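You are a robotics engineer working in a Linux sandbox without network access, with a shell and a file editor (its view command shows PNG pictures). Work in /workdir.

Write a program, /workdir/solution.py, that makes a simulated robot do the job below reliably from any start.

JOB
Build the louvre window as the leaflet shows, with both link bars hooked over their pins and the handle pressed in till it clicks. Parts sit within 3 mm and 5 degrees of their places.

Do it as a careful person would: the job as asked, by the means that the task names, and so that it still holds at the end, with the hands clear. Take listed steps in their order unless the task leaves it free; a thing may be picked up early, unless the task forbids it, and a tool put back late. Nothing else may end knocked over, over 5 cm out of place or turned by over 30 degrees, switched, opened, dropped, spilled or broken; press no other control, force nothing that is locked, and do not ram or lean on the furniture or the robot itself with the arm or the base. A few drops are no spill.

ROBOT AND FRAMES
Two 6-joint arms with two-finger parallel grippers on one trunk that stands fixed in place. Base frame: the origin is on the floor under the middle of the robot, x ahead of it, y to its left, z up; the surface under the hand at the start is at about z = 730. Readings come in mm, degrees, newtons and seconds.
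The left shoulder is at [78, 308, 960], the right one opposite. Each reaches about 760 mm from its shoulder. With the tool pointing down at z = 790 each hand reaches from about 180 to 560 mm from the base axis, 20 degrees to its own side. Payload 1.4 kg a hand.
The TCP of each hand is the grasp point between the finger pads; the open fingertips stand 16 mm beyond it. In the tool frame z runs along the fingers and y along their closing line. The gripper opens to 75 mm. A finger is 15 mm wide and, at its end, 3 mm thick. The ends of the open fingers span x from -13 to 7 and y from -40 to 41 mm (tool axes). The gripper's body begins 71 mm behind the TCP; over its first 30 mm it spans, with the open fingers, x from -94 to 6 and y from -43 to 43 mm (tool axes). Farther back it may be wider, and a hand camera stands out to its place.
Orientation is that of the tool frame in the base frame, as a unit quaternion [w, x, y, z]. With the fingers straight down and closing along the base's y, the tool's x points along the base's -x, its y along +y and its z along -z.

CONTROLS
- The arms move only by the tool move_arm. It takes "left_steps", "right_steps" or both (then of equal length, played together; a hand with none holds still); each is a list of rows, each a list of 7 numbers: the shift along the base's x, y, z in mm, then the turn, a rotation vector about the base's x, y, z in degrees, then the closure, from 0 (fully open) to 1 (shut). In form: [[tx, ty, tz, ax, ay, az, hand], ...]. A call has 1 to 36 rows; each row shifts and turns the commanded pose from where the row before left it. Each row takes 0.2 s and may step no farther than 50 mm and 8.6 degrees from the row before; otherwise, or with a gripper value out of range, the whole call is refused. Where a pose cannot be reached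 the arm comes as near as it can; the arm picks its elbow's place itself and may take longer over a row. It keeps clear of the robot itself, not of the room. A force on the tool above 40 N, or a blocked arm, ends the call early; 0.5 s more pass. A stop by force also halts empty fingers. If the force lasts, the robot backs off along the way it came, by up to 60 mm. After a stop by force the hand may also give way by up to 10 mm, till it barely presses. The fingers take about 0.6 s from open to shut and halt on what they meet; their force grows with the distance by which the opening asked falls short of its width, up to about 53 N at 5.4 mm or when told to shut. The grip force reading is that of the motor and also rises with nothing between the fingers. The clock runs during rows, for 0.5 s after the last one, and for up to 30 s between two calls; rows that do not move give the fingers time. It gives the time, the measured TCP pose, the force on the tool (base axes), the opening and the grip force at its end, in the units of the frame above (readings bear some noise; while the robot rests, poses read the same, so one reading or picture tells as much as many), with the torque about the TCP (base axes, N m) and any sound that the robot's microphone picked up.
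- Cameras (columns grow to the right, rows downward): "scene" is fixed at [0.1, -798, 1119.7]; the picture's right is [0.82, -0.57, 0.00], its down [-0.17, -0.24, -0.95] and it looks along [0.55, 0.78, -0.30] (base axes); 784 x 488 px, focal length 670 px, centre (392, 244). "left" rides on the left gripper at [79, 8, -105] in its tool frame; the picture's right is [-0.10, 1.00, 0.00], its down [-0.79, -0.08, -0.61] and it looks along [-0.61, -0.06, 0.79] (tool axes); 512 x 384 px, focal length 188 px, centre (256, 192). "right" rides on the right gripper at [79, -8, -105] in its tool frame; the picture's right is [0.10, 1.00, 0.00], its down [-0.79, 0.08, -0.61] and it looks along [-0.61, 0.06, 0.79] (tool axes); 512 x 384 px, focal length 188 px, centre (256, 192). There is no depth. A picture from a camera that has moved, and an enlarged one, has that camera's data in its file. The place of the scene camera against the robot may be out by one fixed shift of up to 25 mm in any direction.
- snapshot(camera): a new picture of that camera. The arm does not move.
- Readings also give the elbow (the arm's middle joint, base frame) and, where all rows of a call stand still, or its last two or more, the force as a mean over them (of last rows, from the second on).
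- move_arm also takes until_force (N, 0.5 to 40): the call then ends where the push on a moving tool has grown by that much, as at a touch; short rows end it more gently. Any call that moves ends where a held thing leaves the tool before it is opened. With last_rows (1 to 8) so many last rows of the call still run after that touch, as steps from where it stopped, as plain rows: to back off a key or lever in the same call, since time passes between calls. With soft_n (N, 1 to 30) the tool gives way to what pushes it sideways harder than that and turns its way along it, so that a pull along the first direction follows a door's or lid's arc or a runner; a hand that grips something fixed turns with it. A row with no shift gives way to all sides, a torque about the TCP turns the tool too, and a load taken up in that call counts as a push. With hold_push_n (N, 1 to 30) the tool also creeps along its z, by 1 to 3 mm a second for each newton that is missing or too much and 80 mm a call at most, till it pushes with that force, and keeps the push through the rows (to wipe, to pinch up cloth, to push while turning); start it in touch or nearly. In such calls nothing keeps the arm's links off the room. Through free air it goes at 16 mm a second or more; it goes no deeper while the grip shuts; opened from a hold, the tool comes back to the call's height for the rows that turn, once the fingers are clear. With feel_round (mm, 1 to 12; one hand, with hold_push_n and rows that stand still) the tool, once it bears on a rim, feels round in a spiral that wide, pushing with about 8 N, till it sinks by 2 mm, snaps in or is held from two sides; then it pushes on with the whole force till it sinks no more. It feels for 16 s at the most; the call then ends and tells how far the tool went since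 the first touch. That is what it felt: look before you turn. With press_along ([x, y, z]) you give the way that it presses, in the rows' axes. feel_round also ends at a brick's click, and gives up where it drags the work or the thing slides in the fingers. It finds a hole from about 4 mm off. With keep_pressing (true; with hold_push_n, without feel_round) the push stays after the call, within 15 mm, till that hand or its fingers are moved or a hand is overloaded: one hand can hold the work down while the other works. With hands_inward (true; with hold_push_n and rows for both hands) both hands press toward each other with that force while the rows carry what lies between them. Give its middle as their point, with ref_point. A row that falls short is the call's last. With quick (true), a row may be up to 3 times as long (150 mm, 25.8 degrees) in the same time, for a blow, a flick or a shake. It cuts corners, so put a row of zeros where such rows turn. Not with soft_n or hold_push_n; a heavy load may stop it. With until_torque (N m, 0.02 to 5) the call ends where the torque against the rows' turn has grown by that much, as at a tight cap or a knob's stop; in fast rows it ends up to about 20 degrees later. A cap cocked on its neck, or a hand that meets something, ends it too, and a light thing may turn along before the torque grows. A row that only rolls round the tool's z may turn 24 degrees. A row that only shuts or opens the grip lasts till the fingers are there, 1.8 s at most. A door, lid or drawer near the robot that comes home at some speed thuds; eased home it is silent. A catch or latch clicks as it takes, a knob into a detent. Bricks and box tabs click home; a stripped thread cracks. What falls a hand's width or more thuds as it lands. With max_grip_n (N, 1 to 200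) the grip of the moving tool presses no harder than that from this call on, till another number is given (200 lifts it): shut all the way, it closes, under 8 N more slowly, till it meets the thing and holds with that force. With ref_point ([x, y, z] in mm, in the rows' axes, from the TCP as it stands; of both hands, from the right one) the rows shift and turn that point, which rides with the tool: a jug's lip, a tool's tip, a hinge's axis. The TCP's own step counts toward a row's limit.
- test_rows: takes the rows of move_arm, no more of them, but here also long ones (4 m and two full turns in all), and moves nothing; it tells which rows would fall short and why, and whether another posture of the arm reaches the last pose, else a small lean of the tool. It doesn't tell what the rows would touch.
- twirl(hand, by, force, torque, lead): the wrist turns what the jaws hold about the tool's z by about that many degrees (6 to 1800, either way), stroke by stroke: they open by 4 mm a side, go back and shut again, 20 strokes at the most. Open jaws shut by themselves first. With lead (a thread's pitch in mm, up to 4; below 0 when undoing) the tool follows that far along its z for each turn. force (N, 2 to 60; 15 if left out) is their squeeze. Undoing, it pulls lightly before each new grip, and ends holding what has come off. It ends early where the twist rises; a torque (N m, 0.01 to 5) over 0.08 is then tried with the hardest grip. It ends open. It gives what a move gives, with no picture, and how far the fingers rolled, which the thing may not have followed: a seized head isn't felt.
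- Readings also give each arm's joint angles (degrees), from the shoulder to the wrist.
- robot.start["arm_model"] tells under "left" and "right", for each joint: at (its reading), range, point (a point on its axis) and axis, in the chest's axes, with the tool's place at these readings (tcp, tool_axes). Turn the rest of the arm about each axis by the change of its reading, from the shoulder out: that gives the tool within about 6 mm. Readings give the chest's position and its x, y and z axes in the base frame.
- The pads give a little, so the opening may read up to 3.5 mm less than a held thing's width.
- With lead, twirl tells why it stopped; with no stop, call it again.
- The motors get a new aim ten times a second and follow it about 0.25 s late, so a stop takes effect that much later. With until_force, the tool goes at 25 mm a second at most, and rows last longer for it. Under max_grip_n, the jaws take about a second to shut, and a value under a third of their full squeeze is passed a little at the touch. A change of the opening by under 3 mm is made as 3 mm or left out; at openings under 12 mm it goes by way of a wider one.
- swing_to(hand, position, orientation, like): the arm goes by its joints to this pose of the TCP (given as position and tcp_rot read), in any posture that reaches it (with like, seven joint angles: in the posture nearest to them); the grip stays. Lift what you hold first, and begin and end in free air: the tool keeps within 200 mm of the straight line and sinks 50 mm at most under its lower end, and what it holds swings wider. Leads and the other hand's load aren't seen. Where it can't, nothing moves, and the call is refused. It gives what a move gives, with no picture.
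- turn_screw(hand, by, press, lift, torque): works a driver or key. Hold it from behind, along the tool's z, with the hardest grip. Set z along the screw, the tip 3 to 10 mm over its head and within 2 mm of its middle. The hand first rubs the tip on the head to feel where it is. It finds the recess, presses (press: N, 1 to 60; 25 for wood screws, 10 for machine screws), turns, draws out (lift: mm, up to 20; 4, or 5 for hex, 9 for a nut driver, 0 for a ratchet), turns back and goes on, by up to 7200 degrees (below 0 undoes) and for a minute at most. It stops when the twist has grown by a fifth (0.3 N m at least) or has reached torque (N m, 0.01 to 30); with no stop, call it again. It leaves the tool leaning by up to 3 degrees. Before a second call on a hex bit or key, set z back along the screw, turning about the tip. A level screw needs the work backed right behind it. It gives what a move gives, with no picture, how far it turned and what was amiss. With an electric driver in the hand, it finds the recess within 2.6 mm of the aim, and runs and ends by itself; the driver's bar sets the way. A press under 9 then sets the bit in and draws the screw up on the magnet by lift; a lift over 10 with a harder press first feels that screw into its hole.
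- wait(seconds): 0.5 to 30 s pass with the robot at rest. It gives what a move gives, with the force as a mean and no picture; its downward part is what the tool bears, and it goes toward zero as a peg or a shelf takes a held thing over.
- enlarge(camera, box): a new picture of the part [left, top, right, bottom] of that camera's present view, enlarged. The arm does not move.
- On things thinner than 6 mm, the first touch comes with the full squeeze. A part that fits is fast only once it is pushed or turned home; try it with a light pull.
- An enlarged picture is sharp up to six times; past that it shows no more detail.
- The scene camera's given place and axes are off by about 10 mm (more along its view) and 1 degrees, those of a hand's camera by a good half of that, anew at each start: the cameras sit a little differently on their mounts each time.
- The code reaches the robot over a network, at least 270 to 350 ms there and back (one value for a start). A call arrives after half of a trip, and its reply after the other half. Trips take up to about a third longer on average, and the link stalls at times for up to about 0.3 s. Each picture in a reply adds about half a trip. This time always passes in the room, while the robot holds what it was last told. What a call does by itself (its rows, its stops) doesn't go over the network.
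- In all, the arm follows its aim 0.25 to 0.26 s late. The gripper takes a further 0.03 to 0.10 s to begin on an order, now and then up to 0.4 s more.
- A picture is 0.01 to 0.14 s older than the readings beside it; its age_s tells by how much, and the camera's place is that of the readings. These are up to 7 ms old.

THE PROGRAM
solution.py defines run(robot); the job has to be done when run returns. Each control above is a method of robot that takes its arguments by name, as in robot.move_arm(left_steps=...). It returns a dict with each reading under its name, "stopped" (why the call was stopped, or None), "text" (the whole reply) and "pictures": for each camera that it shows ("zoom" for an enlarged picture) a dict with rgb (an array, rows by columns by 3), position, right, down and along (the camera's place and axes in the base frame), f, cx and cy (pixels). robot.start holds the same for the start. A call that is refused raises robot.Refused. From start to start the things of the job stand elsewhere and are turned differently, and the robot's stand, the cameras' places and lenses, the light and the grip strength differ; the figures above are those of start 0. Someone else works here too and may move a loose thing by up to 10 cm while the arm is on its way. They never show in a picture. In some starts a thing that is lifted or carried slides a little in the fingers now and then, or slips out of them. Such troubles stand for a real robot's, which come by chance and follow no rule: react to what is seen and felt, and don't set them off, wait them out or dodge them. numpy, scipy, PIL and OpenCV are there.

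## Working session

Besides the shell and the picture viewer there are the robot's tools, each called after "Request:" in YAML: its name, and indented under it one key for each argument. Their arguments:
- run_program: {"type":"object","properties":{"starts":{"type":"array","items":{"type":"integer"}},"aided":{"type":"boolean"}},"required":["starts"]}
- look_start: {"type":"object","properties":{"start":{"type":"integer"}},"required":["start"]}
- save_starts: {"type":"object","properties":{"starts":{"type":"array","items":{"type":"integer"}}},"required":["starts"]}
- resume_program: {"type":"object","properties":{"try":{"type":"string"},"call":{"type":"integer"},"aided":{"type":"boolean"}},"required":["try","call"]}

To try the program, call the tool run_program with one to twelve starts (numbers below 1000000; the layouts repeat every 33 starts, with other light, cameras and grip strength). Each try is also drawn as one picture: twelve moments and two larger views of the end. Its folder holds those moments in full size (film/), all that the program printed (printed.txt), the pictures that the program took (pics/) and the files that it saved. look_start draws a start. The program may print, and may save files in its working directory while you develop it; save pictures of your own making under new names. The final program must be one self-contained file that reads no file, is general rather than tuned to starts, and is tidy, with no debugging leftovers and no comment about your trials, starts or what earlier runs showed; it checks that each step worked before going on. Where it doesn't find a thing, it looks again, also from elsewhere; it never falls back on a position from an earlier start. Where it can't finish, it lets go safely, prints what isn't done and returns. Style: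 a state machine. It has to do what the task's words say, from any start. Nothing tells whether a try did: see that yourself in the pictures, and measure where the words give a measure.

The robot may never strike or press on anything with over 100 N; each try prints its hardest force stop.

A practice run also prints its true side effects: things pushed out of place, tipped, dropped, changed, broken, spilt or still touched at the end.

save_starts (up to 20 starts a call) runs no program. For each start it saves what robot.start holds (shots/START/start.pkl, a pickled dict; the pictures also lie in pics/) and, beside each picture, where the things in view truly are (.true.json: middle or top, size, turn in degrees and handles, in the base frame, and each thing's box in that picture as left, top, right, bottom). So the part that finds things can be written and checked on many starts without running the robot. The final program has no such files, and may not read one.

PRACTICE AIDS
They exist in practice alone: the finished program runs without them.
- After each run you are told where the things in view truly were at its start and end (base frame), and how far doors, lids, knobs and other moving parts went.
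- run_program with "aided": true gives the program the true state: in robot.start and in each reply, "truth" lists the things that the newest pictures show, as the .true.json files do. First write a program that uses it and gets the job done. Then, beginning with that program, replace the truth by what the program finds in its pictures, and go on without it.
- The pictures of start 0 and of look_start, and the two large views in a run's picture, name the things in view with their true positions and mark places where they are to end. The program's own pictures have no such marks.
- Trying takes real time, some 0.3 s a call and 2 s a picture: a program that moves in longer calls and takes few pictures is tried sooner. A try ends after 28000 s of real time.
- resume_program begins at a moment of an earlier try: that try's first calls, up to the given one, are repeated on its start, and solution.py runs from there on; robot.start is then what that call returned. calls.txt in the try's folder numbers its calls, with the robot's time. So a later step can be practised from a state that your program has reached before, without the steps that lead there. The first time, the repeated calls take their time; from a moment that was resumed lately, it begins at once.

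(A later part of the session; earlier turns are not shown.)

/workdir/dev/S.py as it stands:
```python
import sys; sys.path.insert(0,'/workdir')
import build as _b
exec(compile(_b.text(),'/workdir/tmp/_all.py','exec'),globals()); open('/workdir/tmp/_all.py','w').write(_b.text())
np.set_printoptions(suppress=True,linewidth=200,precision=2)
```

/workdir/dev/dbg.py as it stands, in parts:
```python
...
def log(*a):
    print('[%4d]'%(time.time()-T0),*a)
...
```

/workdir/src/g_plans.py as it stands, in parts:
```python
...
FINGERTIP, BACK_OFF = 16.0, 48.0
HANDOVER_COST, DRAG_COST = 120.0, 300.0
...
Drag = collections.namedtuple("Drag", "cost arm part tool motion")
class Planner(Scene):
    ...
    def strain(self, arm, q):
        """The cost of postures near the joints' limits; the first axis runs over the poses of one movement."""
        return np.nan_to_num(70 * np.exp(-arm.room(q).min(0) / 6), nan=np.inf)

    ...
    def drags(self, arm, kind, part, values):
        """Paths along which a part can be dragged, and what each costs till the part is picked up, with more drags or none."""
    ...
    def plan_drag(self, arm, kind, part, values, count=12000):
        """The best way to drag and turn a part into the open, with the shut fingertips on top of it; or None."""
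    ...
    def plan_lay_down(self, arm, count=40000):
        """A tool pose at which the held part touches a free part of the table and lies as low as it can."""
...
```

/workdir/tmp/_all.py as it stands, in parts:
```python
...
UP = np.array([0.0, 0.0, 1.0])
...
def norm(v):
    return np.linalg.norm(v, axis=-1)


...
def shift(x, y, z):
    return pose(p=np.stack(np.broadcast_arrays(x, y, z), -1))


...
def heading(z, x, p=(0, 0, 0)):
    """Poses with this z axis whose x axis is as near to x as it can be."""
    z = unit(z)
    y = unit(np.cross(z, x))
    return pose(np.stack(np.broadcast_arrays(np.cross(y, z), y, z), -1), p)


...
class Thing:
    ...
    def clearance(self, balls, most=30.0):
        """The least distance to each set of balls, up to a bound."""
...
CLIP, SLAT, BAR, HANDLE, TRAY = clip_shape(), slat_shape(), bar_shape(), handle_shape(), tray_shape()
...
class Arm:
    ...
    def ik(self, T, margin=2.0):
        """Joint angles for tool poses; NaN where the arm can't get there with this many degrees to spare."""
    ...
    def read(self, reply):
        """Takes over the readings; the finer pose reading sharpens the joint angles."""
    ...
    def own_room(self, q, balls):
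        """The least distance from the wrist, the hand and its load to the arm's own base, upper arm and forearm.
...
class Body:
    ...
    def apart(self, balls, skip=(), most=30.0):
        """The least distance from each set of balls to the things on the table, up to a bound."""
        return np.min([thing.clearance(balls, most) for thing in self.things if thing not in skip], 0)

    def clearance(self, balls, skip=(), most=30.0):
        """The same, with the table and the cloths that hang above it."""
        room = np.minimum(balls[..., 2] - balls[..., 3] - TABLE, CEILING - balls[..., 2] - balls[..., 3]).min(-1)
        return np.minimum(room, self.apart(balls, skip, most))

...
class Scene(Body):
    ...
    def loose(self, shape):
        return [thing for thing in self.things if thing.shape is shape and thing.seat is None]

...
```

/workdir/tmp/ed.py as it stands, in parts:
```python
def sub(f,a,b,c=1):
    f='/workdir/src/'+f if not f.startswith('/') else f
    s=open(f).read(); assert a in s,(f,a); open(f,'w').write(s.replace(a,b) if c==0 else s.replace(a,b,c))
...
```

```bash
cd /workdir && cat src/g_plans.py
```

```text
# ---------------------------------------------------------------- grasps and plans

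FINGERTIP, BACK_OFF = 16.0, 48.0
HANDOVER_COST, DRAG_COST = 120.0, 300.0
PAD = np.array([0.0, 0.0, 9.0])
LIGHT_PRESS, FIRM_PRESS = 7.0, 35.0
CLOSING = {"x": turn("z", 90) @ turn("x", 180), "y": turn("x", 180), "z": turn("x", 90)}
Pinch = collections.namedtuple("Pinch", "centre axis width angles beyond cost")


class Kind:
    """A kind of part: its shape, the turns that leave it the same, and the ways to hold it.

    A pinch has the pads close on a point along an axis, from several angles, with the tips so far beyond the point.
    The part comes out of its rack by lift. It is measured at rise above its seat, and its tips begin to go in at
    entry above it. Its twins are poses that look much like it.
    """

    def __init__(self, name, shape, symmetries, pinches, lift, rise, entry, tips, twins=()):
        self.name, self.shape, self.symmetries = name, shape, np.reshape(symmetries, (-1, 4, 4))
        self.lift, self.rise, self.entry, self.tips, self.twins = lift, rise, entry, np.array(tips, float), twins
        rows = [(S @ shift(*pinch.centre) @ CLOSING[pinch.axis] @ turn("y", angle) @ turn("z", flip)
                 @ shift(0, 0, pinch.beyond - FINGERTIP), pinch.width, pinch.cost)
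                for pinch in pinches for S in self.symmetries for angle in pinch.angles for flip in (0, 180)]
        grasps, widths, costs = map(np.array, zip(*rows))
        keep = np.zeros(len(rows), bool)
        keep[np.unique(grasps.round(2).reshape(-1, 16) + 0.0, axis=0, return_index=True)[1]] = True
        keep &= Thing(shape, np.eye(4)).clearance(carry(grasps, hand_balls(widths + 2))) > 0
        self.grasps, self.widths, self.costs = grasps[keep], widths[keep], costs[keep]

    def pairs(self):
        """For each two grasps, the cost of having both on the part at once."""
        return np.array([self.beside(grasp) for grasp in self.grasps])

    def beside(self, grasp):
        """For each grasp, the cost of taking it while another hand has this one."""
        room = hand_room(carry(inv(grasp) @ self.grasps, hand_balls(self.widths + 16)))
        facing = self.grasps[:, :3, 2] @ grasp[:3, 2]
        return np.where((room > 3) & (facing < 0.55), 8 * np.maximum(14 - room, 0) + 20 * np.maximum(facing, 0), np.inf)


@functools.cache
def hand_field():
    """Distances from a hand with any opening up to 50 mm, on a grid of 4 mm in the tool's axes."""
    balls = hand_balls(np.array([8, 30, 50])).reshape(-1, 4)
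    points = block(*(np.arange(-a, b, 4) for a, b in ((140, 148), (100, 104), (240, 60))))
    return np.concatenate([(cdist(some, balls[:, :3]) - balls[:, 3]).min(1)
                           for some in np.array_split(points, 40)]).reshape(72, 51, 75)


def hand_room(balls):
    """The least distance from a hand to each set of balls, which are given in its tool's axes."""
    cells = np.clip(((balls[..., :3] + [140, 100, 240]) / 4).round().astype(int), 0, [71, 50, 74])
    outside = norm(balls[..., :3] + [140, 100, 240] - 4 * cells)
    return (np.hypot(hand_field()[cells[..., 0], cells[..., 1], cells[..., 2]].clip(0), outside) - balls[..., 3]).min(-1)


AROUND, ABOVE = range(0, 360, 15), range(-60, 61, 12)
CLIPS = Kind("clip", CLIP, np.eye(4), [
    Pinch((0, 0, 38), "x", 32.5, AROUND, 7, 0), Pinch((0, 0, 27), "x", 32.5, AROUND, 7, 12),
    Pinch((-1, 0, PIN_Z), "x", 30.5, AROUND, 7, 25), Pinch((-7, 0, 60), "x", 19, AROUND, 7, 25),
    Pinch((-7, 0, 5), "x", 19, AROUND, 7, 25),
    Pinch((-7, 0, 77), "y", 12, range(-108, 109, 12), 9, 0), Pinch((10, 0, 34), "y", 16, range(0, 360, 30), 7, 10),
    Pinch((-7, 0, 6), "y", 12, range(135, 286, 15), 7, 10)], lift=30, rise=58, entry=26, tips=[(12, 0, 14)],
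    twins=[shift(x, 0, 45) @ turn(axis, 180) @ shift(-x, 0, -45) for axis, x in (("x", 0), ("y", -7), ("z", -7))])
SLATS = Kind("slat", SLAT, [turn("z", a) @ shift(0, 0, 50) @ turn("x", b) @ shift(0, 0, -50) for a in (0, 180) for b in (0, 180)], [
    Pinch((0, 0, 82), "y", 5, ABOVE, 14, 0), Pinch((35, 0, 82), "y", 5, ABOVE, 14, 25),
    Pinch((70, 0, 82), "y", 5, ABOVE, 14, 70), Pinch((86, 0, 50), "y", 5, (-120, -90, -60, 60, 90, 120), 14, 80)],
    lift=50, rise=108, entry=86, tips=[(-105, 0, 0), (105, 0, 0)])
BARS = Kind("link bar", BAR, turn("z", [0, 180]), [
    Pinch((44, 0, 16), "y", 4, ABOVE, 7, 0), Pinch((32, 0, 16), "y", 4, ABOVE, 7, 5), Pinch((56, 0, 16), "y", 4, ABOVE, 7, 12),
    Pinch((0, 0, 14), "y", 4, range(0, 360, 30), 7, 0), Pinch((0, 0, 12), "z", 24, range(-30, 211, 30), 2, 30)],
    lift=25, rise=46, entry=19, tips=[(-SOCKET_PITCH, 0, 0), (SOCKET_PITCH, 0, 0)])
HANDLES = Kind("handle", HANDLE, turn("z", np.arange(0, 360, 20)), [
    Pinch((0, 0, 62), "y", 17, range(0, 121, 15), 9, 0), Pinch((0, 0, 20), "y", 8, (90, 120, 150, 180), 5, 20)],
    lift=28, rise=36, entry=BUSH_TOP - HANDLE_Z, tips=[(0, 0, 0)])

Step = collections.namedtuple("Step", "kind seat name")
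STEPS = (
    [Step(CLIPS, shift(side * JAMB, y, 5) @ turn("z", 90 - 90 * side), f"a clip in the jamb {word} the bush")
     for side, word in ((-1, "without"), (1, "with")) for y in (SOCKET_PITCH, 0, -SOCKET_PITCH)]
    + [Step(SLATS, shift(0, y, 9), "a slat") for y in (SOCKET_PITCH, 0, -SOCKET_PITCH)]
    + [Step(BARS, shift(side * BAR_X, 0, PIN_Z + 8 - NOTCH_TOP) @ turn("z", 90), "a link bar") for side in (-1, 1)]
    + [Step(HANDLES, shift(*BUSH, HANDLE_Z), "the handle")])
Pick = collections.namedtuple("Pick", "cost arm part grasp width opening")
Drag = collections.namedtuple("Drag", "cost arm part tool motion")


class Planner(Scene):
    """Chooses grasps, and the hands that a part goes through on the way to its seat."""

    def strain(self, arm, q):
        """The cost of postures near the joints' limits; the first axis runs over the poses of one movement."""
        return np.nan_to_num(70 * np.exp(-arm.room(q).min(0) / 6), nan=np.inf)

    def placings(self, arm, step, grasps, widths):
        """The cost of seating the part with each grasp, in each of its equal poses."""
        seats = self.frame.T @ step.seat @ step.kind.symmetries
        tools, widths = seats @ grasps[:, None], np.repeat(widths[:, None], len(seats), 1)
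        lean = np.degrees(np.arccos(np.clip(-tools[..., 2, 2], -1, 1)))
        lifts = shift(0, 0, np.array([0, 0.5, 1]) * step.kind.rise)[:, None, None]
        q = arm.ik(np.concatenate([lifts @ tools, [tools @ shift(0, 0, -35)]]), margin=0)
        costs = self.strain(arm, q) + lean ** 2 / 40 + np.where(lean > 66, np.inf, 0)
        if step.kind is CLIPS:
            costs += 15 * (grasps[:, 0, 0] < 0)[:, None]
        if step.kind is HANDLES:
            costs[costs > np.sort(costs, 1)[:, 1:2]] = np.inf
        open_ = np.isfinite(costs)
        q = q[:, open_]
        balls = arm.balls(q, widths[open_] + 10)
        force = FIRM_PRESS if step.kind is HANDLES else LIGHT_PRESS
        pressing = q[0] + arm.yielding(q[0], -force * UP, arm.fk(q[0])[..., :3, 3])
        room = np.min([self.clearance(balls, most=6).min(0), arm.own_room(q, balls).min(0), 3 * arm.room(pressing),
                       arm.own_room(pressing, arm.balls(pressing, widths[open_])) - 3], 0)
        costs[open_] += np.where(room > 0.5, 6 * np.maximum(6 - room, 0), np.inf)
        return costs

    def prospects(self, step):
        """For each arm and grasp, the cost of getting the part seated from there, with up to three handovers."""
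        kind = step.kind
        values = {arm: self.placings(arm, step, kind.grasps, kind.widths).min(1) + kind.costs for arm in self.arms}
        for _ in range(3):
            values = {arm: np.minimum(values[arm], HANDOVER_COST + kind.costs + (kind.pairs + values[self.other(arm)]).min(1))
                      for arm in self.arms}
        return values

    def pickings(self, arm, kind, part, values):
        """The best way for the arm to pick the part up, given what each grasp is worth afterwards; or None."""
        index, roll, lift = grid(np.flatnonzero(np.isfinite(values)), (-8, 0, 8), (0, 2, 4))
        index = index.astype(int)
        tools = shift(0, 0, lift) @ part.T @ kind.grasps[index] @ shift(0, 0, 9) @ turn("x", roll) @ shift(0, 0, -9)
        away = [tools @ shift(0, 0, -back) for back in (0, 14, BACK_OFF)]
        q = arm.ik(np.array([*away, shift(0, 0, kind.lift) @ tools]), margin=0)
        costs = values[index] + self.strain(arm, q) + 30 * (1 + tools[:, 2, 2]) + 1.2 * np.abs(roll) + 9 * lift
        costs += self.random.uniform(0, 25 * part.failures, len(costs))
        best = np.flatnonzero(np.isfinite(costs) & (tools[:, 2, 2] < 0))
        best = best[np.argsort(costs[best])[:500]]
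        index, tools, q, costs = index[best], tools[best], q[:, best], costs[best]
        widths, soft, picks = kind.widths[index], self.loose(CLIP), []
        for margin, cost in ((12, 0), (7, 12), (4, 35)) if len(best) else ():
            balls = arm.balls(q[[0, 0, 1, 2]], widths + 2 * margin * np.array([[0], [1], [1], [1]]))
            hard = self.clearance(balls, [part, *soft], 0).min(0)
            beside = self.clearance(balls[1] + [0, 0, 6, 0], [part, *soft], 5)
            others = np.min([np.full(len(best), 30)] + [thing.clearance(balls, 4).min(0) for thing in soft if thing is not part], 0)
            total = costs + cost + 8 * np.maximum(5 - beside, 0) + 14 * np.maximum(4 - others, 0)
            total[(hard < -1.2) | (others < -2.5) | (arm.own_room(q[[0, 0, 1, 2]], balls).min(0) < 0)] = np.inf
            k = total.argmin()
            if np.isfinite(total[k]):
                picks.append(Pick(total[k], arm, part, inv(part.T) @ tools[k], widths[k], widths[k] + 2 * margin))
        return min(picks, key=lambda pick: pick.cost, default=None)

    def burden(self, part):
        """The cost of taking a part that others lie on, or that was hard to make out or to pick."""
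        raised = np.array([part.balls + [0, 0, h, 0] for h in (0, 6, 14, 24)])
        rooms = [thing.clearance(raised) for thing in self.loose(CLIP) if thing is not part]
        covered = sum(room[1:].min() < min(room[0] - 1.5, -1) for room in rooms)
        return 150 * covered + 400 * max(SURE + 0.08 - part.merit, 0) + 60 * part.failures

    def choose(self, step, parts):
        """The best pick for a step among these parts, or a drag that makes a better one possible; or None."""
        def cost(plan):
            return plan.cost + self.burden(plan.part) if plan else np.inf

        values, pairs = self.prospects(step), list(itertools.product(self.arms, parts))
        plans = [self.pickings(arm, step.kind, part, values[arm]) for arm, part in pairs]
        dbg.log("picks", [(p.arm.side, p.part.centre.round(), int(p.cost), int(self.burden(p.part))) for p in plans if p])  #DEV
        if step.kind is not SLATS and all(not plan or plan.cost > values[plan.arm].min() + DRAG_COST for plan in plans):
            plans += [self.plan_drag(arm, step.kind, part, values[arm]) for arm, part in pairs]
            dbg.log("drags", [(p.arm.side, p.part.centre.round(), int(p.cost), gap(p.motion @ p.tool, p.tool)[[0, 1, 5]]) for p in plans[len(pairs):] if p])  #DEV
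        return min(plans, key=cost, default=None)

    def comfort(self, arm, balls, skip):
        """The cost of leaving a part's balls at places where they are hemmed in or hard to reach."""
        x, y, _ = np.moveaxis(balls[..., :3].mean(-2), -1, 0)
        far = np.hypot(x - arm.base()[0, 3], y - arm.base()[1, 3]) - 480
        return 4 * (35 - self.apart(balls, skip, 35)) + np.maximum([far, 270 - x, (-400 - y) / 2], 0).sum(0)

    def hardship(self, arm, kind, part, values, motions):
        """Roughly what it would cost to pick a part up after each of these motions over the table."""
        tools = part.T @ kind.grasps
        index = np.flatnonzero((tools[:, 2, 2] < -0.75) & (np.abs(tools[:, 2, 1]) < 0.3))
        tools = shift(0, 0, 8) @ motions[:, None] @ tools[index]
        costs = values[index] + self.strain(arm, arm.ik(np.array([tools, tools @ shift(0, 0, -BACK_OFF)])))
        near = np.nonzero(np.isfinite(costs))
        costs[near] += 25 * (6 - self.apart(carry(tools[near], hand_balls(kind.widths[index[near[1]]] + 20)[:, ::3]), [part], 6))
        return costs.min(1, initial=700)

    def drags(self, arm, kind, part, values):
        """Paths along which a part can be dragged, and what each costs till the part is picked up, with more drags or none."""
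        x, y, spin = grid(np.arange(-175, 176, 25), np.arange(-175, 176, 25), np.arange(-75, 76, 25))
        steps, marks = np.c_[x, y, 0 * x, np.outer(spin, UP)], np.c_[x, y, spin]
        paths = nudge(np.eye(4), np.multiply.outer(np.linspace(0, 1, 9), steps), part.centre)
        swept = carry(paths[1:], part.balls[::len(part.balls) // 40 + 1] + [0, 0, 1.5, 0])
        bumps = 40 * np.maximum(-self.apart(swept, [part, *self.loose(CLIP)], 1), 0)
        places = 0.4 * self.comfort(arm, swept[-1], [part]) + bumps[-1]
        direct = later = places + self.hardship(arm, kind, part, values, paths[-1])
        hops = cdist(marks, marks)
        hops = np.where(hops < 40, 0.25 * hops + 0.2 * places, np.inf)
        for _ in range(12):
            later = np.minimum(later, (hops + later).min(1))
        costs = np.minimum(direct, later + DRAG_COST / 2) + bumps.max(0) + 0.15 * norm(marks)
        return paths[:, norm(marks) > 0], costs[norm(marks) > 0]

    def plan_drag(self, arm, kind, part, values, count=12000):
        """The best way to drag and turn a part into the open, with the shut fingertips on top of it; or None."""
        paths, efforts = self.drags(arm, kind, part, values)
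        efforts += self.random.uniform(0, 30 * part.failures, len(efforts))
        some = np.argsort(efforts)[(300 * self.random.random(count) ** 3).astype(int)]
        paths, balls = paths[::2, some], part.balls[self.random.integers(len(part.balls), size=count)]
        fingers = np.c_[self.random.normal(size=(count, 2)) * self.random.uniform(0, 1.5, (count, 1)), -np.ones(count)]
        tools = heading(fingers, self.random.normal(size=(count, 3)), balls[:, :3] + balls[:, 3:] * UP) @ shift(0, 0, -FINGERTIP)
        q = arm.ik(np.array([shift(0, 0, 35) @ tools, *(shift(0, 0, 3) @ paths @ tools)]))
        costs = efforts[some] + self.strain(arm, q) + 80 * (1 + tools[:, 2, 2]) + norm(balls[:, :3] - part.centre)
        for k in np.argsort(costs)[:min(500, np.isfinite(costs).sum())]:
            hand = arm.balls(q[:, k], 0.0)
            if min(self.clearance(hand, [part, *self.loose(CLIP)]).min() - 2, self.apart(hand[:2]).min(),
                   arm.own_room(q[:, k], hand).min() - 8) > 0:
                return Drag(costs[k] + DRAG_COST / 2, arm, part, tools[k], paths[-1, k])
        return None

    def plan_lay_down(self, arm, count=40000):
        """A tool pose at which the held part touches a free part of the table and lies as low as it can."""
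        part = arm.held
        parts = pose(Rotation.random(count, self.random).as_matrix()) @ shift(*-part.shape.centre)
        balls = carry(parts, part.shape.balls[::len(part.shape.balls) // 40 + 1])
        heights = -(balls[..., 2] - balls[..., 3]).min(1)
        x, y = self.random.uniform([230, -480], [620, 480], (count, 2)).T
        tools = shift(x, y, TABLE + heights) @ parts @ inv(arm.grip)
        q = arm.ik(shift(0, 0, [[0], [45]]) @ tools)
        hand = carry(tools, hand_balls(arm.width + 16)[::6])
        costs = self.strain(arm, q) + 4 * heights + np.where((hand[..., 2] - hand[..., 3]).min(1) > TABLE + 3, 0, np.inf)
        best = np.argsort(costs)[:min(600, np.isfinite(costs).sum())]
        costs = costs[best] + self.comfort(arm, carry(tools[best] @ arm.grip, part.shape.balls), [])
        for k in best[np.argsort(costs)]:
            hand = self.balls(arm, q[:, k], arm.width + 16, load=False)
            if min(self.clearance(hand).min(), arm.own_room(q[:, k], hand).min()) > 2:
                return tools[k]
        raise Setback("there is no free place on the table")

    def meeting(self, giver, kind, grasp, width):
        """Joint angles at which the other hand can come in to this grasp on the giver's part, with their cost."""
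        taker, count = self.other(giver), 30000
        axes = Rotation.random(count, self.random).as_matrix()
        places = self.random.uniform([250, -170, TABLE + 130], [480, 200, TABLE + 300], (count, 3))
        parts = pose(axes, places) @ shift(*-kind.shape.centre)
        parts = parts[np.isfinite(giver.ik(parts @ inv(giver.grip), margin=6)[:, 0])]
        ways = shift(0, 0, [[0], [-BACK_OFF]])
        gives, takes = giver.ik(parts @ inv(giver.grip) @ ways, margin=6), taker.ik(parts @ grasp @ ways, margin=6)
        costs = (self.strain(giver, gives) + self.strain(taker, takes) + 0.2 * (parts[:, 2, 3] - TABLE)
                 + 0.2 * (norm(gives[0] - giver.q) + norm(takes[0] - Calibration.USUAL)))
        for k in np.argsort(costs)[:min(60, np.isfinite(costs).sum())]:
            one, two = self.balls(giver, gives[:, k]), taker.balls(takes[:, k], width + 24)
            links = sum(map(len, LINK_BALLS))
            apart = min(between(one[0, :links], two[0]), between(two[0, :links], one[0]))
            rooms = [self.clearance(one).min(), self.clearance(two).min(), apart - 10, between(one[0], two[1]) + 12,
                     giver.own_room(gives[:, k], one).min() + 20, taker.own_room(takes[:, k], two).min() + 20]
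            if min(rooms) > 25:
                return costs[k], gives[0, k], takes[1, k]
        return None

    def plan_handover(self, giver, step):
        """The other hand's grasp, its width, and the joint angles of both arms as that hand comes in."""
        kind, plans = step.kind, []
        costs = kind.beside(inv(giver.grip)) + self.prospects(step)[self.other(giver)]
        for tried, k in enumerate(np.argsort(costs)[:min(24, np.isfinite(costs).sum())]):
            if plans and tried >= 5:
                break
            meeting = self.meeting(giver, kind, kind.grasps[k], kind.widths[k])
            if meeting:
                plans.append((costs[k] + meeting[0], kind.grasps[k], kind.widths[k], *meeting[1:]))
        if not plans:
            raise Setback(f"the {kind.name} can't be passed to the other hand")
        return min(plans, key=lambda plan: plan[0])[1:]
```

```bash
cd /workdir && cat src/h_skills.py src/i_machine.py
```

```text
# ---------------------------------------------------------------- handling parts

ON_TABLE = np.array([3, 3, 2.5, 2.5, 2.5, 3])
IN_HAND = np.array([4, 0.7, 4, 0.8, 5, 0.8])
IN_SEAT = np.array([1.5, 1.5, 3, 2, 2, 2])
HOVER = 5.0
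PECKS = ((0, 0), (0, 1.5), (0, -1.5), (1.3, 0), (-1.3, 0))


def squared(grip, grasp):
    """A part's pose in the hand once the pads have turned it flat and brought it to the middle."""
    axis = grip[:3, np.abs(grip[1, :3]).argmax()]
    spin = Rotation.align_vectors([[0, np.sign(axis[1]), 0]], [axis])[0].as_rotvec(degrees=True)
    grip = nudge(grip, [0, 0, 0, *spin], PAD)
    return shift(0, -put(grip @ grasp, PAD)[1], 0) @ grip


class Fitter(Planner):
    """Picks parts up, passes them from hand to hand, and seats them."""

    def reach(self, arm, tool):
        """Takes the hand to a pose in free air; the other arm steps aside if it is in the way."""
        other, q = self.other(arm), self.line(arm, tool, tool)[0]
        if between(self.balls(arm, fill([arm.q, q], 12)), self.balls(other)).min() < 60:
            self.travel({other: REST, arm: q})
        else:
            self.travel({arm: q})

    def back_off(self, arm, distance=BACK_OFF):
        """Draws the hand back along its fingers, as far as the arm can."""
        tools = arm.tool @ shift(0, 0, -np.linspace(0, distance, 9))
        self.glide(arm, tools[np.isfinite(arm.ik(tools, margin=-1.5)[:, 0]).cumprod().sum() - 1], speed=20)

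    def lift_clear(self, arm, least=0.0):
        """Lifts the hand straight up till it and its load are clear of all things, or as far as the arm can."""
        heights = np.arange(least, 130, 10)
        q = arm.ik(shift(0, 0, heights) @ arm.tool, margin=-1)
        q = q[:np.isfinite(q[:, 0]).cumprod().sum()]
        height = heights[np.minimum(self.clearance(self.balls(arm, q)), 12).argmax()] if len(q) else 0
        if height:
            self.glide(arm, shift(0, 0, height) @ arm.tool, speed=12)

    def release(self, arm, spare=12.0):
        """Opens the hand by so much on each side."""
        arm.held = None
        self.set_fingers(arm, arm.opening + 2 * spare)

    def make_out(self, views, part, twins, doubt, axes=np.eye(3)):
        """Sets a part's pose by the views, if need be turned to a twin's; returns how well they bear it out."""
        start, trials = part.T, []
        for k, twin in enumerate([np.eye(4), *twins]):
            part.T = start @ twin
            outlines = refit(views, part, doubt, self.random, axes, self.solids())
            share, length = support(outlines)
            trials.append((share * min(length / 100, 1) - 0.04 * bool(k), part.T, outlines))
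            if trials[0][0] > 0.8:
                break
        share, part.T, outlines = max(trials, key=lambda trial: trial[0])
        dbg.fit("part %s" % np.round([100 * t[0] for t in trials]), outlines, part, start, self.frame if len(views) > 1 else None)  #DEV
        return share

    def close_in(self, arm, part, grasp, width):
        """Takes the open hand in to the grasp and shuts it."""
        goal, opening = part.T @ grasp, FULL_OPENING * (1 - arm.closure)
        self.settle(arm, goal @ shift(0, 0, -20), goal[:3, 2], within=1.8)
        self.glide(arm, goal, speed=8, trust=0)
        short = -put(inv(goal), arm.tool[:3, 3])[2]
        if short < 6:
            self.set_fingers(arm, 0)
        dbg.log("closed", arm.side, "short %.1f" % short, "width", arm.opening, width, gap(arm.tool, goal))  #DEV
        if short >= 6 or not max(width - 4.5, SHUT) < arm.opening < width + 3:
            self.set_fingers(arm, opening)
            self.back_off(arm)
            raise Setback("the fingers did not close on the part as they should")
        arm.held, arm.width, arm.grip = part, width, squared(inv(arm.tool) @ part.T, grasp)

    def pick(self, kind, pick):
        """Picks a loose part up, after a last look from just in front of it; tells whether it lay as planned."""
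        arm, part, planned = pick.arm, pick.part, pick.part.T
        part.failures += 1
        arm.closure = 1 - pick.opening / FULL_OPENING
        self.reach(arm, part.T @ pick.grasp @ shift(0, 0, -BACK_OFF))
        part.merit = self.make_out([self.look(arm, part.corners)], part, kind.twins, ON_TABLE)
        if part.merit < SURE:
            part.T, part.merit = planned, 0.0
            raise Setback(f"the {kind.name} is not where it was")
        if norm(gap(part.T @ pick.grasp, planned @ pick.grasp)) > 14:
            return False
        part.merit = 0.0
        self.close_in(arm, part, pick.grasp, pick.width)
        self.things.remove(part)
        part.failures = 0
        self.lift_clear(arm, kind.lift)
        return True

    def drag(self, drag):
        """Drags a part over the table under the shut fingertips."""
        arm, part = drag.arm, drag.part
        part.failures += 1
        arm.closure = 1.0
        self.reach(arm, shift(0, 0, 35) @ drag.tool)
        self.settle(arm, shift(0, 0, 6) @ drag.tool, -UP, within=2.0)
        self.glide(arm, drag.tool, speed=4, trust=0)
        part.T, part.merit = drag.motion @ part.T, 0.0
        self.bear_down(arm, drag.motion @ drag.tool, 4.0, put(arm.tool, FINGERTIP * UP))
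        self.lift_clear(arm, 30)

    def lay_down(self, arm):
        """Lays the held part on a free part of the table."""
        part, tool = arm.held, self.plan_lay_down(arm)
        self.reach(arm, shift(0, 0, 45) @ tool)
        self.glide(arm, tool, speed=8, trust=0)
        self.release(arm, 8)
        part.merit = 0.0
        self.things.append(part)
        self.back_off(arm)

    def hand_over(self, giver, step):
        """Passes the held part to the other hand."""
        taker, part = self.other(giver), giver.held
        grasp, width, giving, taking = self.plan_handover(giver, step)
        taker.closure = 1 - (width + 28) / FULL_OPENING
        self.travel({giver: giving, taker: taking})
        view, felt = self.look(taker, part.corners), part.T
        doubt = np.array([3, 3, 3, 2.5, 2.5, 2.5]) * (1 + part.failures / 2)
        seen = self.make_out([view], part, (), doubt) > SURE
        self.close_in(taker, Thing(part.shape, part.T if seen else felt), grasp, width)
        taker.held = part
        self.release(giver)
        self.back_off(giver)

    # -- seating

    def goal(self, arm, step, x=0.0, y=0.0, z=0.0):
        """The tool's pose that brings the held part to this offset from its seat."""
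        return self.frame.T @ step.seat @ shift(x, y, z) @ inv(arm.grip)

    def offset(self, part, step, points):
        """Where these points of a part are, from their places when it is seated."""
        return put(inv(self.frame.T @ step.seat) @ part.T, points) - points

    def height(self, part, step):
        """How far the part's tips are above their places."""
        return self.offset(part, step, step.kind.tips)[:, 2].mean()

    def watch(self, arm, step, q):
        """Joint angles from which the other hand sees the seat from the side, while this arm is at q."""
        watcher, seat = self.other(arm), self.frame.T @ step.seat
        points = put(seat @ shift(0, 0, step.kind.entry), step.kind.shape.corners)
        side, whim = arm.fk(q)[:3, 1], self.random.normal(0, 70 * arm.held.failures, 3)
        q = self.vantage(watcher, points, (220, 400), lambda ways, _: 450 * (1 - np.abs(ways @ side)) + ways @ whim,
                         self.balls(arm, q, load=False), skip=self.seated())
        return REST if q is None else q

    def frame_views(self, arm, points):
        """Pictures of the points from this hand and the other, set by the frame and the clips in it.

        The frame's pose is then as this arm has to reckon with it.
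        """
        views = []
        for each in (arm, self.other(arm)):
            view = self.look(each, points, margin=30)
            things = [self.frame, *(part for part in self.seated() if part.shape is CLIP)]
            outlines = register(view, things, 3 * CAMERA_DOUBT, self.random, self.solids())
            share, length = support(outlines)
            dbg.fit("frame " + each.side, outlines, view, view.T_read)  #DEV
            if share > 0.5 and length > 150:
                views.append(view)
            elif each is arm:
                self.frame.merit = 0.0
                raise Setback("the frame is not where it was")
        world = arm.camera(arm.motors) @ inv(views[0].T)
        self.move_frame(world @ self.frame.T)
        for view in views:
            view.T = world @ view.T
        return views

    def gauge(self, arm, step, doubt):
        """Measures with both cameras where the frame is for this arm, and how the part sits in its hand."""
        part, kind, axes = arm.held, step.kind, arm.tool[:3, :3]
        views = self.frame_views(arm, np.vstack([part.corners, put(self.frame.T @ step.seat, part.shape.corners)]))
        share = self.make_out(views, part, (), doubt, axes)
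        if share < SURE:
            part.T = arm.tool @ arm.grip
            share = self.make_out(views, part, kind.twins, IN_HAND * [2.5, 1.5, 2.5, 1.5, 2.5, 1.5], axes)
        if share < 0.5:
            raise Setback(f"the {kind.name} can't be made out in the hand")
        arm.grip = inv(arm.tool) @ part.T

    def hover(self, arm, step, x=0.0, y=0.0):
        """Brings the part's tips to just above the way in; a clip comes from inside the frame, along the jamb."""
        inward = float(step.kind is CLIPS)
        way = (self.frame.T @ step.seat)[:3, :3] @ unit([0.4 * inward, 0, -1])
        goal = self.goal(arm, step, x - inward, y, step.kind.entry + HOVER)
        self.settle(arm, goal, way, 0.9, put(arm.grip, step.kind.tips))

    def line_up(self, arm, step):
        """Brings the held part over its seat and measures it there; tells whether it sits in the hand as planned."""
        kind, planned = step.kind, arm.grip
        above = self.goal(arm, step, -4.0 * (kind is CLIPS), 0, kind.rise)
        q = self.line(arm, above, above)[0]
        self.travel({self.other(arm): self.watch(arm, step, q), arm: q})
        self.gauge(arm, step, IN_HAND)
        if norm(gap(arm.grip, planned)[3:]) > 12:
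            return False
        for _ in range(3):
            self.hover(arm, step)
            before = self.offset(arm.held, step, kind.tips)
            self.gauge(arm, step, IN_HAND / 2)
            change = self.offset(arm.held, step, kind.tips) - before
            dbg.log("change", change.ravel(), "now", self.offset(arm.held, step, kind.tips).ravel())  #DEV
            if np.abs(change).max() < 3:
                return True
        raise Setback(f"the {kind.name} does not keep still")

    def enter(self, arm, step):
        """Lowers the lined-up part into the way in; where it meets the rim, it tries a little to each side."""
        kind, part = step.kind, arm.held
        depth = 17 if kind is BARS else 12
        for x, y in PECKS:
            miss = self.offset(part, step, kind.tips) - [x - (kind is CLIPS), y, kind.entry + HOVER]
            if norm(miss * [1, 1, 0.35]).max() > 1:
                self.hover(arm, step, x, y)
            self.glide(arm, *(self.goal(arm, step, x, y, kind.entry + z) for z in (1, -depth)), speed=4, trust=0)
            dbg.log("peck", x, y, self.offset(part, step, kind.tips).ravel(), arm.force)  #DEV
            if self.height(part, step) < kind.entry - depth + 6.5:
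                return
            self.glide(arm, self.goal(arm, step, x, y, kind.entry + HOVER + 3), speed=8)
        raise Setback(f"the {kind.name} does not go in")

    def press_home(self, arm, step):
        """Lowers the part all the way and presses on it: the handle till it clicks, the others till they are down."""
        kind, part, clicks = step.kind, arm.held, self.clicks
        self.glide(arm, self.goal(arm, step), speed=9, trust=0)
        for force in (22, 30, FIRM_PRESS, FIRM_PRESS) if kind is HANDLES else (LIGHT_PRESS, 2 * LIGHT_PRESS, 25):
            self.bear_down(arm, self.goal(arm, step), force, put(part.T, kind.tips.mean(0)))
            dbg.log("pressed", force, self.clicks - clicks, self.offset(part, step, kind.tips).ravel(), arm.force)  #DEV
            if len(self.steps) % 3 == 0 and self.clicks == clicks and force < 25 and kind is not HANDLES: continue  #DEV
            if self.clicks > clicks if kind is HANDLES else self.height(part, step) < 3:
                return
        if not self.is_fast(arm):
            raise Setback(f"the {kind.name} does not go home")

    def is_fast(self, arm):
        """Tries the held part with a light pull."""
        start = arm.tool
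        self.glide(arm, shift(0, 0, 16) @ start, speed=5, trust=0)
        if arm.tool[2, 3] > start[2, 3] + 6:
            return False
        self.send({arm: np.linspace(arm.aim, arm.motors, 4)[1:]})
        return True

    def check(self, arm, step, part):
        """Looks at a part that was let go in its seat; tells whether it sits there."""
        views = self.frame_views(arm, part.corners)
        part.T = self.frame.T @ step.seat
        part.merit = self.make_out(views, part, (), IN_SEAT)
        miss = self.offset(part, step, part.shape.corners).mean(0)
        dbg.log("seated", step.name, "%.2f" % part.merit, miss)  #DEV
        return part.merit > 0.45 and norm(miss) < 3.5


# ---------------------------------------------------------------- the state machine

PATIENCE = 30
PATIENCE = 10  #DEV
TILES = np.array([(x, y) for x in (330, 620) for y in (-430, -150, 130, 410)], float)


class Job(Fitter):
    """Each state is a method that does one stage of the work and returns the next state."""

    def __init__(self, robot):
        super().__init__(robot)
        self.steps, self.detours = list(STEPS), 0
        self.surveyed, self.plan, self.spots = False, None, []

    @property
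    def step(self):
        return self.steps[0]

    @property
    def holder(self):
        return next((arm for arm in self.arms if arm.held), None)

    def calibrating(self):
        self.locate_frame()
        for arm in self.arms:
            self.sight_fingers(arm)
        return self.surveying

    def surveying(self):
        self.survey()
        self.surveyed = True
        return self.choosing

    def relocating(self):
        self.relocate_frame()
        return self.routing if self.holder else self.choosing

    def choosing(self):
        """Decides how to get hold of a part; one that lies in the seat's way goes first."""
        shape = self.step.kind.shape
        seat = Thing(shape, self.frame.T @ self.step.seat)
        parts = [part for part in self.loose(shape) if seat.clearance(part.balls) < 10] or self.loose(shape)
        self.plan = self.choose(self.step, parts)
        if self.plan and self.plan.part.merit < SURE:
            self.spots.insert(0, (self.plan.part.centre, shape.radius + (40 if self.plan.part.merit else 100)))
        elif self.plan and self.plan.part.failures % 4 < 3:
            return self.picking if isinstance(self.plan, Pick) else self.dragging
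        elif self.plan:
            self.plan.part.failures += 1
        return self.searching

    def searching(self):
        """Looks at the next spot; with none left, at the whole table, tile by tile."""
        shape = self.step.kind.shape
        self.detours += 1
        if not self.spots:
            usual = (400, 300 if shape is SLAT else -300)
            self.spots = [(tile, 170) for tile in TILES[np.argsort(norm(TILES - usual))]]
        self.inspect(shape, *self.spots.pop(0), sum(step.kind.shape is shape for step in self.steps))
        return self.choosing

    def dragging(self):
        self.drag(self.plan)
        return self.choosing

    def picking(self):
        return self.routing if self.pick(self.step.kind, self.plan) else self.choosing

    def routing(self):
        """Decides whether this hand seats the part, passes it on, or lays it down to take it anew."""
        arm, kind = self.holder, self.step.kind
        if arm.held.failures >= 5 and kind in (CLIPS, HANDLES):
            return self.laying_down
        costs = self.placings(arm, self.step, inv(arm.grip)[None], np.array([arm.width]))[0]
        dbg.log("routing", arm.side, costs.min())  #DEV
        if costs.min() > 200 + 100 * arm.held.failures:
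            return self.passing
        arm.grip = arm.grip @ inv(kind.symmetries[costs.argmin()])
        return self.lining_up

    def passing(self):
        self.detours += 1
        self.hand_over(self.holder, self.step)
        return self.routing

    def laying_down(self):
        self.holder.held.failures = 0
        self.lay_down(self.holder)
        return self.choosing

    def lining_up(self):
        if self.line_up(self.holder, self.step):
            return self.inserting
        self.detours += 1
        return self.routing

    def inserting(self):
        arm, part = self.holder, self.holder.held
        self.enter(arm, self.step)
        self.press_home(arm, self.step)
        self.things.append(part)
        self.release(arm, 5)
        self.plan = arm, part
        self.back_off(arm, 35)
        return self.checking

    def checking(self):
        arm, part = self.plan
        if not self.check(arm, self.step, part):
            raise Setback(f"the {self.step.kind.name} does not sit in its place")
        part.seat = self.steps.pop(0).seat
        self.move_frame(levelled(self.frame.T))
        self.detours, self.spots = 0, []
        self.lift_clear(arm)
        return self.choosing if self.steps else self.parking

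    def recovering(self):
        """Notes a part that has slipped out, gets the hands clear, and goes on from what is then known."""
        self.detours += 1
        for arm in self.arms:
            if arm.held and arm.opening < SHUT:
                part, arm.held = arm.held, None
                part.T, part.merit = shift(0, 0, TABLE - part.corners[:, 2].min()) @ part.T, 0.0
                self.things.append(part)
            elif arm.held:
                arm.held.failures += 1
            self.lift_clear(arm)
        if not self.surveyed:
            return self.restarting
        if not self.frame.merit:
            return self.relocating
        return self.routing if self.holder else self.choosing

    def restarting(self):
        self.forget()
        return self.calibrating

    def giving_up(self):
        self.detours = 0
        if self.holder:
            self.lay_down(self.holder)
        return self.parking

    def parking(self):
        self.travel({arm: REST for arm in self.arms})
        return None


def run(robot):
    job = Job(robot)
    state = job.calibrating
    job, state = dbg.start(robot, globals())  #DEV
    while state:
        dbg.state(job, state)  #DEV
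        try:
            state = state()
        except Setback as setback:
            dbg.log("SETBACK", setback)  #DEV
            state = None if state in (job.giving_up, job.parking) else job.recovering
        if job.detours > PATIENCE:
            state = job.giving_up
    for step in job.steps:
        print("Not done:", step.name)
```

```bash
cd /workdir && cat tmp/pk3.py tmp/mockrun.py dev/dbg.py tmp/lg.sh build.py; cat tmp/resume.txt
```

```text
import sys,time,os; sys.path.insert(0,'dev')
from S import *; import S as SS, world
np.set_printoptions(suppress=True,precision=0,linewidth=200)
dbg.G=vars(SS); dbg.log=lambda *a:0
for k in map(int,sys.argv[1:]):
    S=world.build(vars(SS),k,'Job'); out=[]; t0=time.time()
    for st in STEPS[:len(S.loose(CLIP))]:
        for n in range(5):
            p=S.choose(st,S.loose(CLIP))
            if isinstance(p,Drag):
                out.append('[%s drag %s %s c%d]'%(p.arm.side[0],p.part.centre[:2],gap(p.motion@p.tool,p.tool)[[0,1,5]],p.cost)); p.part.T=p.motion@p.part.T; p.part.failures+=1
            elif p: out.append('%s%d/%d'%(p.arm.side[0],p.cost,p.width)); p.part.T=S.frame.T@st.seat; p.part.seat=st.seat; break
            else: out.append('NONE %s'%[c.centre for c in S.loose(CLIP)]); break
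    print(k,' '.join(out),'%ds'%(time.time()-t0),flush=True)
import sys,time,os; sys.path.insert(0,'dev')
from S import *; import S as SS, world
dbg.G=vars(SS)
class V:
    def __init__(s,arm): s.arm=arm; s.T=arm.camera(arm.motors); s.T_read=s.T
SS.refit=lambda *a,**k:[]; SS.register=SS.refit; SS.support=lambda *a:(1,1000)
q=dbg.log; dbg.log=lambda *a:q(*a) if a[0] in('goal blocked','no route','drags') else None
for k in map(int,sys.argv[1:]):
    S=world.build(vars(SS),k,'Job'); S.surveyed=True; S.frame.merit=1; S.look=lambda arm,*a,**k:V(arm)
    n=len(S.loose(CLIP)); S.steps=S.steps[6-n:] if n<6 else S.steps
    ci=S.close_in; ph=S.press_home; dr=S.drag
    def close_in(arm,part,grasp,width):
        sf=S.set_fingers
        def f(a,o): S.robot.least[a.side]=width; sf(a,o)
        S.set_fingers=f; ci(arm,part,grasp,width); S.set_fingers=sf
    def drag(d): T=d.part.T; S.robot.least[d.arm.side]=0; dr(d); d.part.T=d.motion@T; d.part.merit=1
    S.close_in=close_in; S.drag=drag; S.inspect=lambda *a:0; S.press_home=lambda arm,step:S.glide(arm,S.goal(arm,step))
    for a in S.arms: a.friction=lambda q:np.zeros(6); a.yielding=lambda q,f,p:0*q
    state=S.choosing; t0=time.time(); seq=''
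    while state and S.detours<9:
        seq+=state.__name__[:2]+' '
        try: state=state()
        except Setback as e: print('  setback',12-len(S.steps),state.__name__,e); S.detours+=1; state=S.recovering
    print(k,'OK' if not S.steps else 'FAIL',n,seq.replace('ro ','').replace('ch pi ','').replace('li in ch ','| '),'calls',S.robot.n,'sim %d'%S.robot.t,'cpu %d'%(time.time()-t0),flush=True)
import numpy as np, cv2, pickle, sys, os, time
def draw(view,outlines=(),scale=2,gam=0.7,mask=False,text=None):
    im=(255*(view.rgb/255.)**gam).astype('uint8')
    if mask: im[view.blocked<9999]=(im[view.blocked<9999]*.6+[90,0,0]).astype('uint8')
    im=cv2.resize(im,None,fx=scale,fy=scale,interpolation=cv2.INTER_CUBIC)
    for o in outlines:
        if o.view is not view: continue
        good=np.exp(-o.offset**2/(0.8**2+(0.5*o.scale)**2))*np.minimum(2*o.strength,1)>.4 if hasattr(o,'offset') else np.ones(len(o.pixels),bool)
        for p,g in zip((o.pixels+.5)*scale-.5,good): cv2.circle(im,tuple(int(round(a*16)) for a in p),int(8+4*scale),(0,255,0) if g else (255,0,255),-1,cv2.LINE_AA,4)
    if text: cv2.putText(im,text,(4,14),0,.45,(255,255,0),1,cv2.LINE_AA)
    return im
def show(ims,cols,path='/workdir/tmp/s1.png'):
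    H=max(i.shape[0] for i in ims);W=max(i.shape[1] for i in ims); S=np.zeros((H*((len(ims)+cols-1)//cols),W*cols,3),'uint8')
    for k,i in enumerate(ims): S[(k//cols)*H:(k//cols)*H+i.shape[0],(k%cols)*W:(k%cols)*W+i.shape[1]]=i
    cv2.imwrite(path,S[...,::-1])
VIEWS=[]; T0=time.time(); LIVE=False
def begin(robot):
    global LIVE; LIVE=True
    np.set_printoptions(suppress=True,linewidth=220,precision=1)
    sys.stdout=open('out.txt','w',buffering=1)
def log(*a):
    print('[%4d]'%(time.time()-T0),*a)
def seen(view):
    view.n=len(VIEWS); view.T_read=view.T.copy(); view.truth=TRUTH; VIEWS.append(view)
def moved(body,plans,done):
    if LIVE:
        for arm,rows in plans.items():
            g=arm.fk(rows[-1]); log('   move',arm.side,len(rows),'to',g[:3,3],'err',arm.tool[:3,3]-g[:3,3],'dq',arm.q-rows[-1],'F',arm.force,'w',arm.opening,'' if done else 'STOPPED')
def save(name,obj):
    import __main__,types
    class P(pickle.Pickler):
        def persistent_id(s,o):
            if type(o).__name__=='Robot' or type(o).__name__=='Mock': return ('robot',)
            if type(o).__name__=='Kind': return ('g',[k for k,v in G.items() if v is o][0])
            if isinstance(o,type) and o.__name__ in G and G[o.__name__] is o: return ('g',o.__name__)
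            if type(o).__name__=='Shape':
                for k,v in G.items():
                    if v is o: return ('g',k)
            return None
    P(open(name,'wb')).dump(obj)
def load(name,G_,robot=None):
    class U(pickle.Unpickler):
        def persistent_load(s,p): return robot if p[0]=='robot' else G_.get(p[1])
    return U(open(name,'rb')).load()
G={}
CALLS=0; TRUTH=[]; FITS=0
def called(method,reply):
    global CALLS,TRUTH; CALLS+=1
    if reply.get('truth') and reply.get('pictures'): TRUTH=reply['truth']
    t=reply.get('text','')
    if LIVE: open('replies.txt','a').write('== %d %s %s\n%s\n'%(CALLS,method,[k for k in reply if not k.startswith(('left_','right_'))],t))
    for l in t.splitlines():
        if LIVE and any(w in l for w in('heard','stopped','left the','slip')): log('   HEARD',CALLS,l[:230])
def start(robot,G_):
    global G,CALLS; G=G_; begin(robot); os.makedirs('st',exist_ok=True); os.makedirs('fit',exist_ok=True)
    if 'scene' not in (robot.start.get('pictures') or {}):
        name=open('/workdir/tmp/resume.txt').read().split()
        job,state,CALLS=load(name[0],G,robot); log('resumed',name,state,CALLS)
        for arm in job.arms: arm.read(robot.start)
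        for k,v in dict(detours=0,plan=None,spots=[],surveyed=True,clicks=0).items(): vars(job).setdefault(k,v)
        job.frame.merit=1.
        if len(name)>2: exec(' '.join(name[2:]),G,dict(job=job))
        return job,getattr(job,name[1] if len(name)>1 else state)
    job=G['Job'](robot); return job,job.calibrating
def state(job,state):
    log('STATE',state.__name__,'call',CALLS,'step',12-len(job.steps))
    w=job.wide_views; job.wide_views=[]; job.calibration.cov=None
    save('st/%03d_%s.pkl'%(CALLS,state.__name__),(job,state.__name__,CALLS)); job.wide_views=w
NAME={'CLIP':'slat clip','SLAT':'glass slat','BAR':'link bar','HANDLE':'louvre handle'}
def fit(tag,outlines,item,before,frame=None):
    global FITS; FITS+=1
    if not LIVE: return
    sh,ln=G['support'](outlines); extra=''; views=list({id(o.view):o.view for o in outlines}.values())
    if item is None:
        for k,v in enumerate(views): cv2.imwrite('fit/%03d_%d.jpg'%(FITS,k),draw(v,outlines,1.5,text='%d %s'%(FITS,tag))[...,::-1])
        return log('FIT',FITS,tag)
    c=G['shift'](*item.shape.centre) if hasattr(item,'shape') else np.eye(4)
    if hasattr(item,'shape'):
        n=[v for k,v in NAME.items() if G[k] is item.shape][0]; T=[t for v in views for t in v.truth if t['name']==n]
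        if T:
            t=min(T,key=lambda t:np.linalg.norm(item.centre-t['centre'])); e=item.centre-t['centre']; extra='| err %s'%e
            F=[t for v in views for t in v.truth if t['name']=='louvre frame']
            if frame and F:
                Ft=G['shift'](*F[0]['centre'][:2],730)@G['turn']('z',F[0]['yaw'])
                extra='| in frame %s true %s tilt %s yaw %s'%(G['put'](G['inv'](frame.T),item.centre),G['put'](G['inv'](Ft),np.array(t['centre'],float)),t['tilt'],(t['yaw']-F[0]['yaw']+180)%360-180)
    log('FIT',FITS,tag,'%.2f %d'%(sh,ln),G['gap'](item.T@c,before@c),extra)
    for k,v in enumerate(views): cv2.imwrite('fit/%03d_%d.jpg'%(FITS,k),draw(v,outlines,1.5,text='%d %s %s'%(FITS,tag,v.arm.side))[...,::-1])
    for v in views: v.masks={}
    save('fit/%03d.pkl'%FITS,(tag,views,item,before,frame))
#!/bin/bash
# lg.sh RUN [first line] [count]
grep -v "   move" /workdir/runs/$1/out.txt | sed 's/\[ */[/g; s/  */ /g; s/array(//g' | cut -c1-${W:-170} | tail -n +${2:-1} | head -${3:-400}
"""python build.py [final] [extra.py]: concatenates src/*.py into solution.py (dev lines end with #DEV)."""
import sys,glob
def text(final=False,extra=()):
    s=''.join(open(f).read() for f in sorted(glob.glob('/workdir/src/[a-z]_*.py')))
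    if final: s=''.join(l for l in s.splitlines(True) if not l.rstrip().endswith('#DEV'))
    else: s='import sys; sys.path.insert(0,"/workdir/dev"); import dbg\n'+s.replace("    job = Job(robot)\n    state = job.calibrating\n","")
    return s.rstrip()+'\n'+''.join('\n\n'+open(f).read() for f in extra)
if __name__=='__main__':
    open('/workdir/solution.py','w').write(text('final' in sys.argv,[a for a in sys.argv[1:] if a.endswith('.py')]))
/workdir/runs/019_start36/st/375_picking.pkl choosing job.steps=STEPS[11:]
```

```bash
cd /workdir && cat tmp/ed.py && cat > tmp/e1.py <<'EOF'
import sys; sys.path.insert(0,'tmp')
from ed import *
f='src/g_plans.py'
s=open(f).read()
a=s.index('    def plan_drag('); b=s.index('    def plan_lay_down(')
new='''    def plan_drag(self, arm, kind, part, values, count=12000):
        """The best way to drag and turn a part into the open, with the shut fingertips on top of it; or None."""
        balls = part.balls[self.random.integers(len(part.balls), size=count)]
        fingers = np.c_[self.random.normal(size=(count, 2)) * self.random.uniform(0, 1.5, (count, 1)), -np.ones(count)]
        tools = heading(fingers, self.random.normal(size=(count, 3)), balls[:, :3] + balls[:, 3:] * UP) @ shift(0, 0, -FINGERTIP)
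        q = arm.ik(shift(0, 0, [[35], [3]]) @ tools)
        able = np.flatnonzero(np.isfinite(q[..., 0]).all(0))[:1000]
        hand = arm.balls(q[:, able], 0.0)
        able = able[np.minimum(self.clearance(hand, [part, *self.loose(CLIP)], 3) - 2, self.apart(hand, most=1)).min(0) > 0]
        if not len(able):
            return None
        paths, efforts = self.drags(arm, kind, part, values)
        efforts += self.random.uniform(0, 30 * part.failures, len(efforts))
        some, able = np.argsort(efforts)[(600 * self.random.random(count) ** 3).astype(int)], self.random.choice(able, count)
        paths, tools = paths[::2, some], tools[able]
        q = arm.ik(shift(0, 0, 3) @ paths @ tools)
        costs = efforts[some] + self.strain(arm, q) + 80 * (1 + tools[:, 2, 2]) + norm(balls[able, :3] - part.centre)
        for k in np.argsort(costs)[:min(500, np.isfinite(costs).sum())]:
            hand = arm.balls(q[:, k], 0.0)
            if min(self.clearance(hand, [part, *self.loose(CLIP)]).min() - 2, arm.own_room(q[:, k], hand).min() - 8) > 0:
                return Drag(costs[k] + DRAG_COST / 2, arm, part, tools[k], paths[-1, k])
        return None

'''
s=s[:a]+new+s[b:]
s=s.replace("bumps.max(0) + 0.15 * norm(marks)","bumps.max(0) + 0.3 * norm(marks * [1, 1, 1.5])")
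open(f,'w').write(s)
EOF
python tmp/e1.py && (timeout 500 python tmp/pk3.py 5 3 20 30 32 > tmp/o1.txt 2>&1 & timeout 500 python tmp/pk3.py 25 26 1 11 23 28 13 > tmp/o2.txt 2>&1; wait; cat tmp/o1.txt tmp/o2.txt)
```

```text
def sub(f,a,b,c=1):
    f='/workdir/src/'+f if not f.startswith('/') else f
    s=open(f).read(); assert a in s,(f,a); open(f,'w').write(s.replace(a,b) if c==0 else s.replace(a,b,c))
def cut(f,a,b,new):
    """replaces from the start of a up to the start of b"""
    f='/workdir/src/'+f; s=open(f).read(); i=s.index(a); j=s.index(b,i+1) if b else len(s); open(f,'w').write(s[:i]+new+s[j:])
5 r154/32 r92/12 r140/32 r233/32 r328/19 [r drag [ 764. -244.] [-180. -203.   50.] c479] r202/32 75s
3 r133/32 r130/32 r143/32 r207/32 r196/32 [r drag [ 640. -220.] [ -97. -156.  -75.] c388] r171/32 45s
20 r134/32 r130/32 r171/32 r178/32 r219/32 [r drag [ 681. -138.] [-151. -153.  -75.] c395] r169/32 57s
30 r136/32 r161/32 r234/32 [r drag [ 621. -141.] [ -73. -155.  -50.] c372] r169/32 r356/30 [r drag [493. -53.] [75.  0. -0.] c413] r167/32 123s
32 r91/30 r147/32 r139/32 r347/32 r300/32 [r drag [ 645. -275.] [ -3. -55. -75.] c598] r209/32 28s
25 r140/32 r130/32 r147/32 r195/32 [r drag [ 714. -187.] [-176. -188.   50.] c410] r173/32 52s
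26 l112/30 r134/32 r135/32 r227/32 [r drag [ 734. -223.] [-100. -175.    0.] c484] r249/32 [r drag [ 606. -241.] [-174.   52.  -25.] c566] r148/32 59s
1 r149/32 r134/32 r133/32 r281/19 r246/32 [r drag [ 461. -205.] [-150.    0.    0.] c411] r155/32 52s
11 r135/32 r167/32 r167/32 r222/32 r259/32 [r drag [ 546. -222.] [100.  30. -25.] c452] r176/32 56s
23 r137/32 r136/32 r136/32 r202/32 r302/30 [r drag [ 462. -198.] [  0. -50.   0.] c397] r190/19 58s
28 l62/12 r133/32 r136/32 l175/32 r317/30 [r drag [ 521. -156.] [ 0. 50. -0.] c389] r153/32 61s
13 r146/32 r163/32 r167/32 r231/32 r296/30 r380/30 34s
```

```bash
cd /workdir && python - <<'EOF'
import sys; sys.path.insert(0,'tmp')
from ed import *
sub('i_machine.py','''        except Setback as setback:
            dbg.log("SETBACK", setback)  #DEV
''','''        except (Setback, robot.Refused, ValueError, IndexError, cv2.error):
            dbg.setback()  #DEV
''')
open('dev/dbg.py','a').write('''
def setback():
    import traceback
    e=sys.exc_info()[1]
    log('SETBACK',e if type(e).__name__=='Setback' else 'EXCEPTION '+traceback.format_exc())
''')
EOF
python build.py && python -c "import ast;ast.parse(open('solution.py').read())"
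```

```text
(no output)
```

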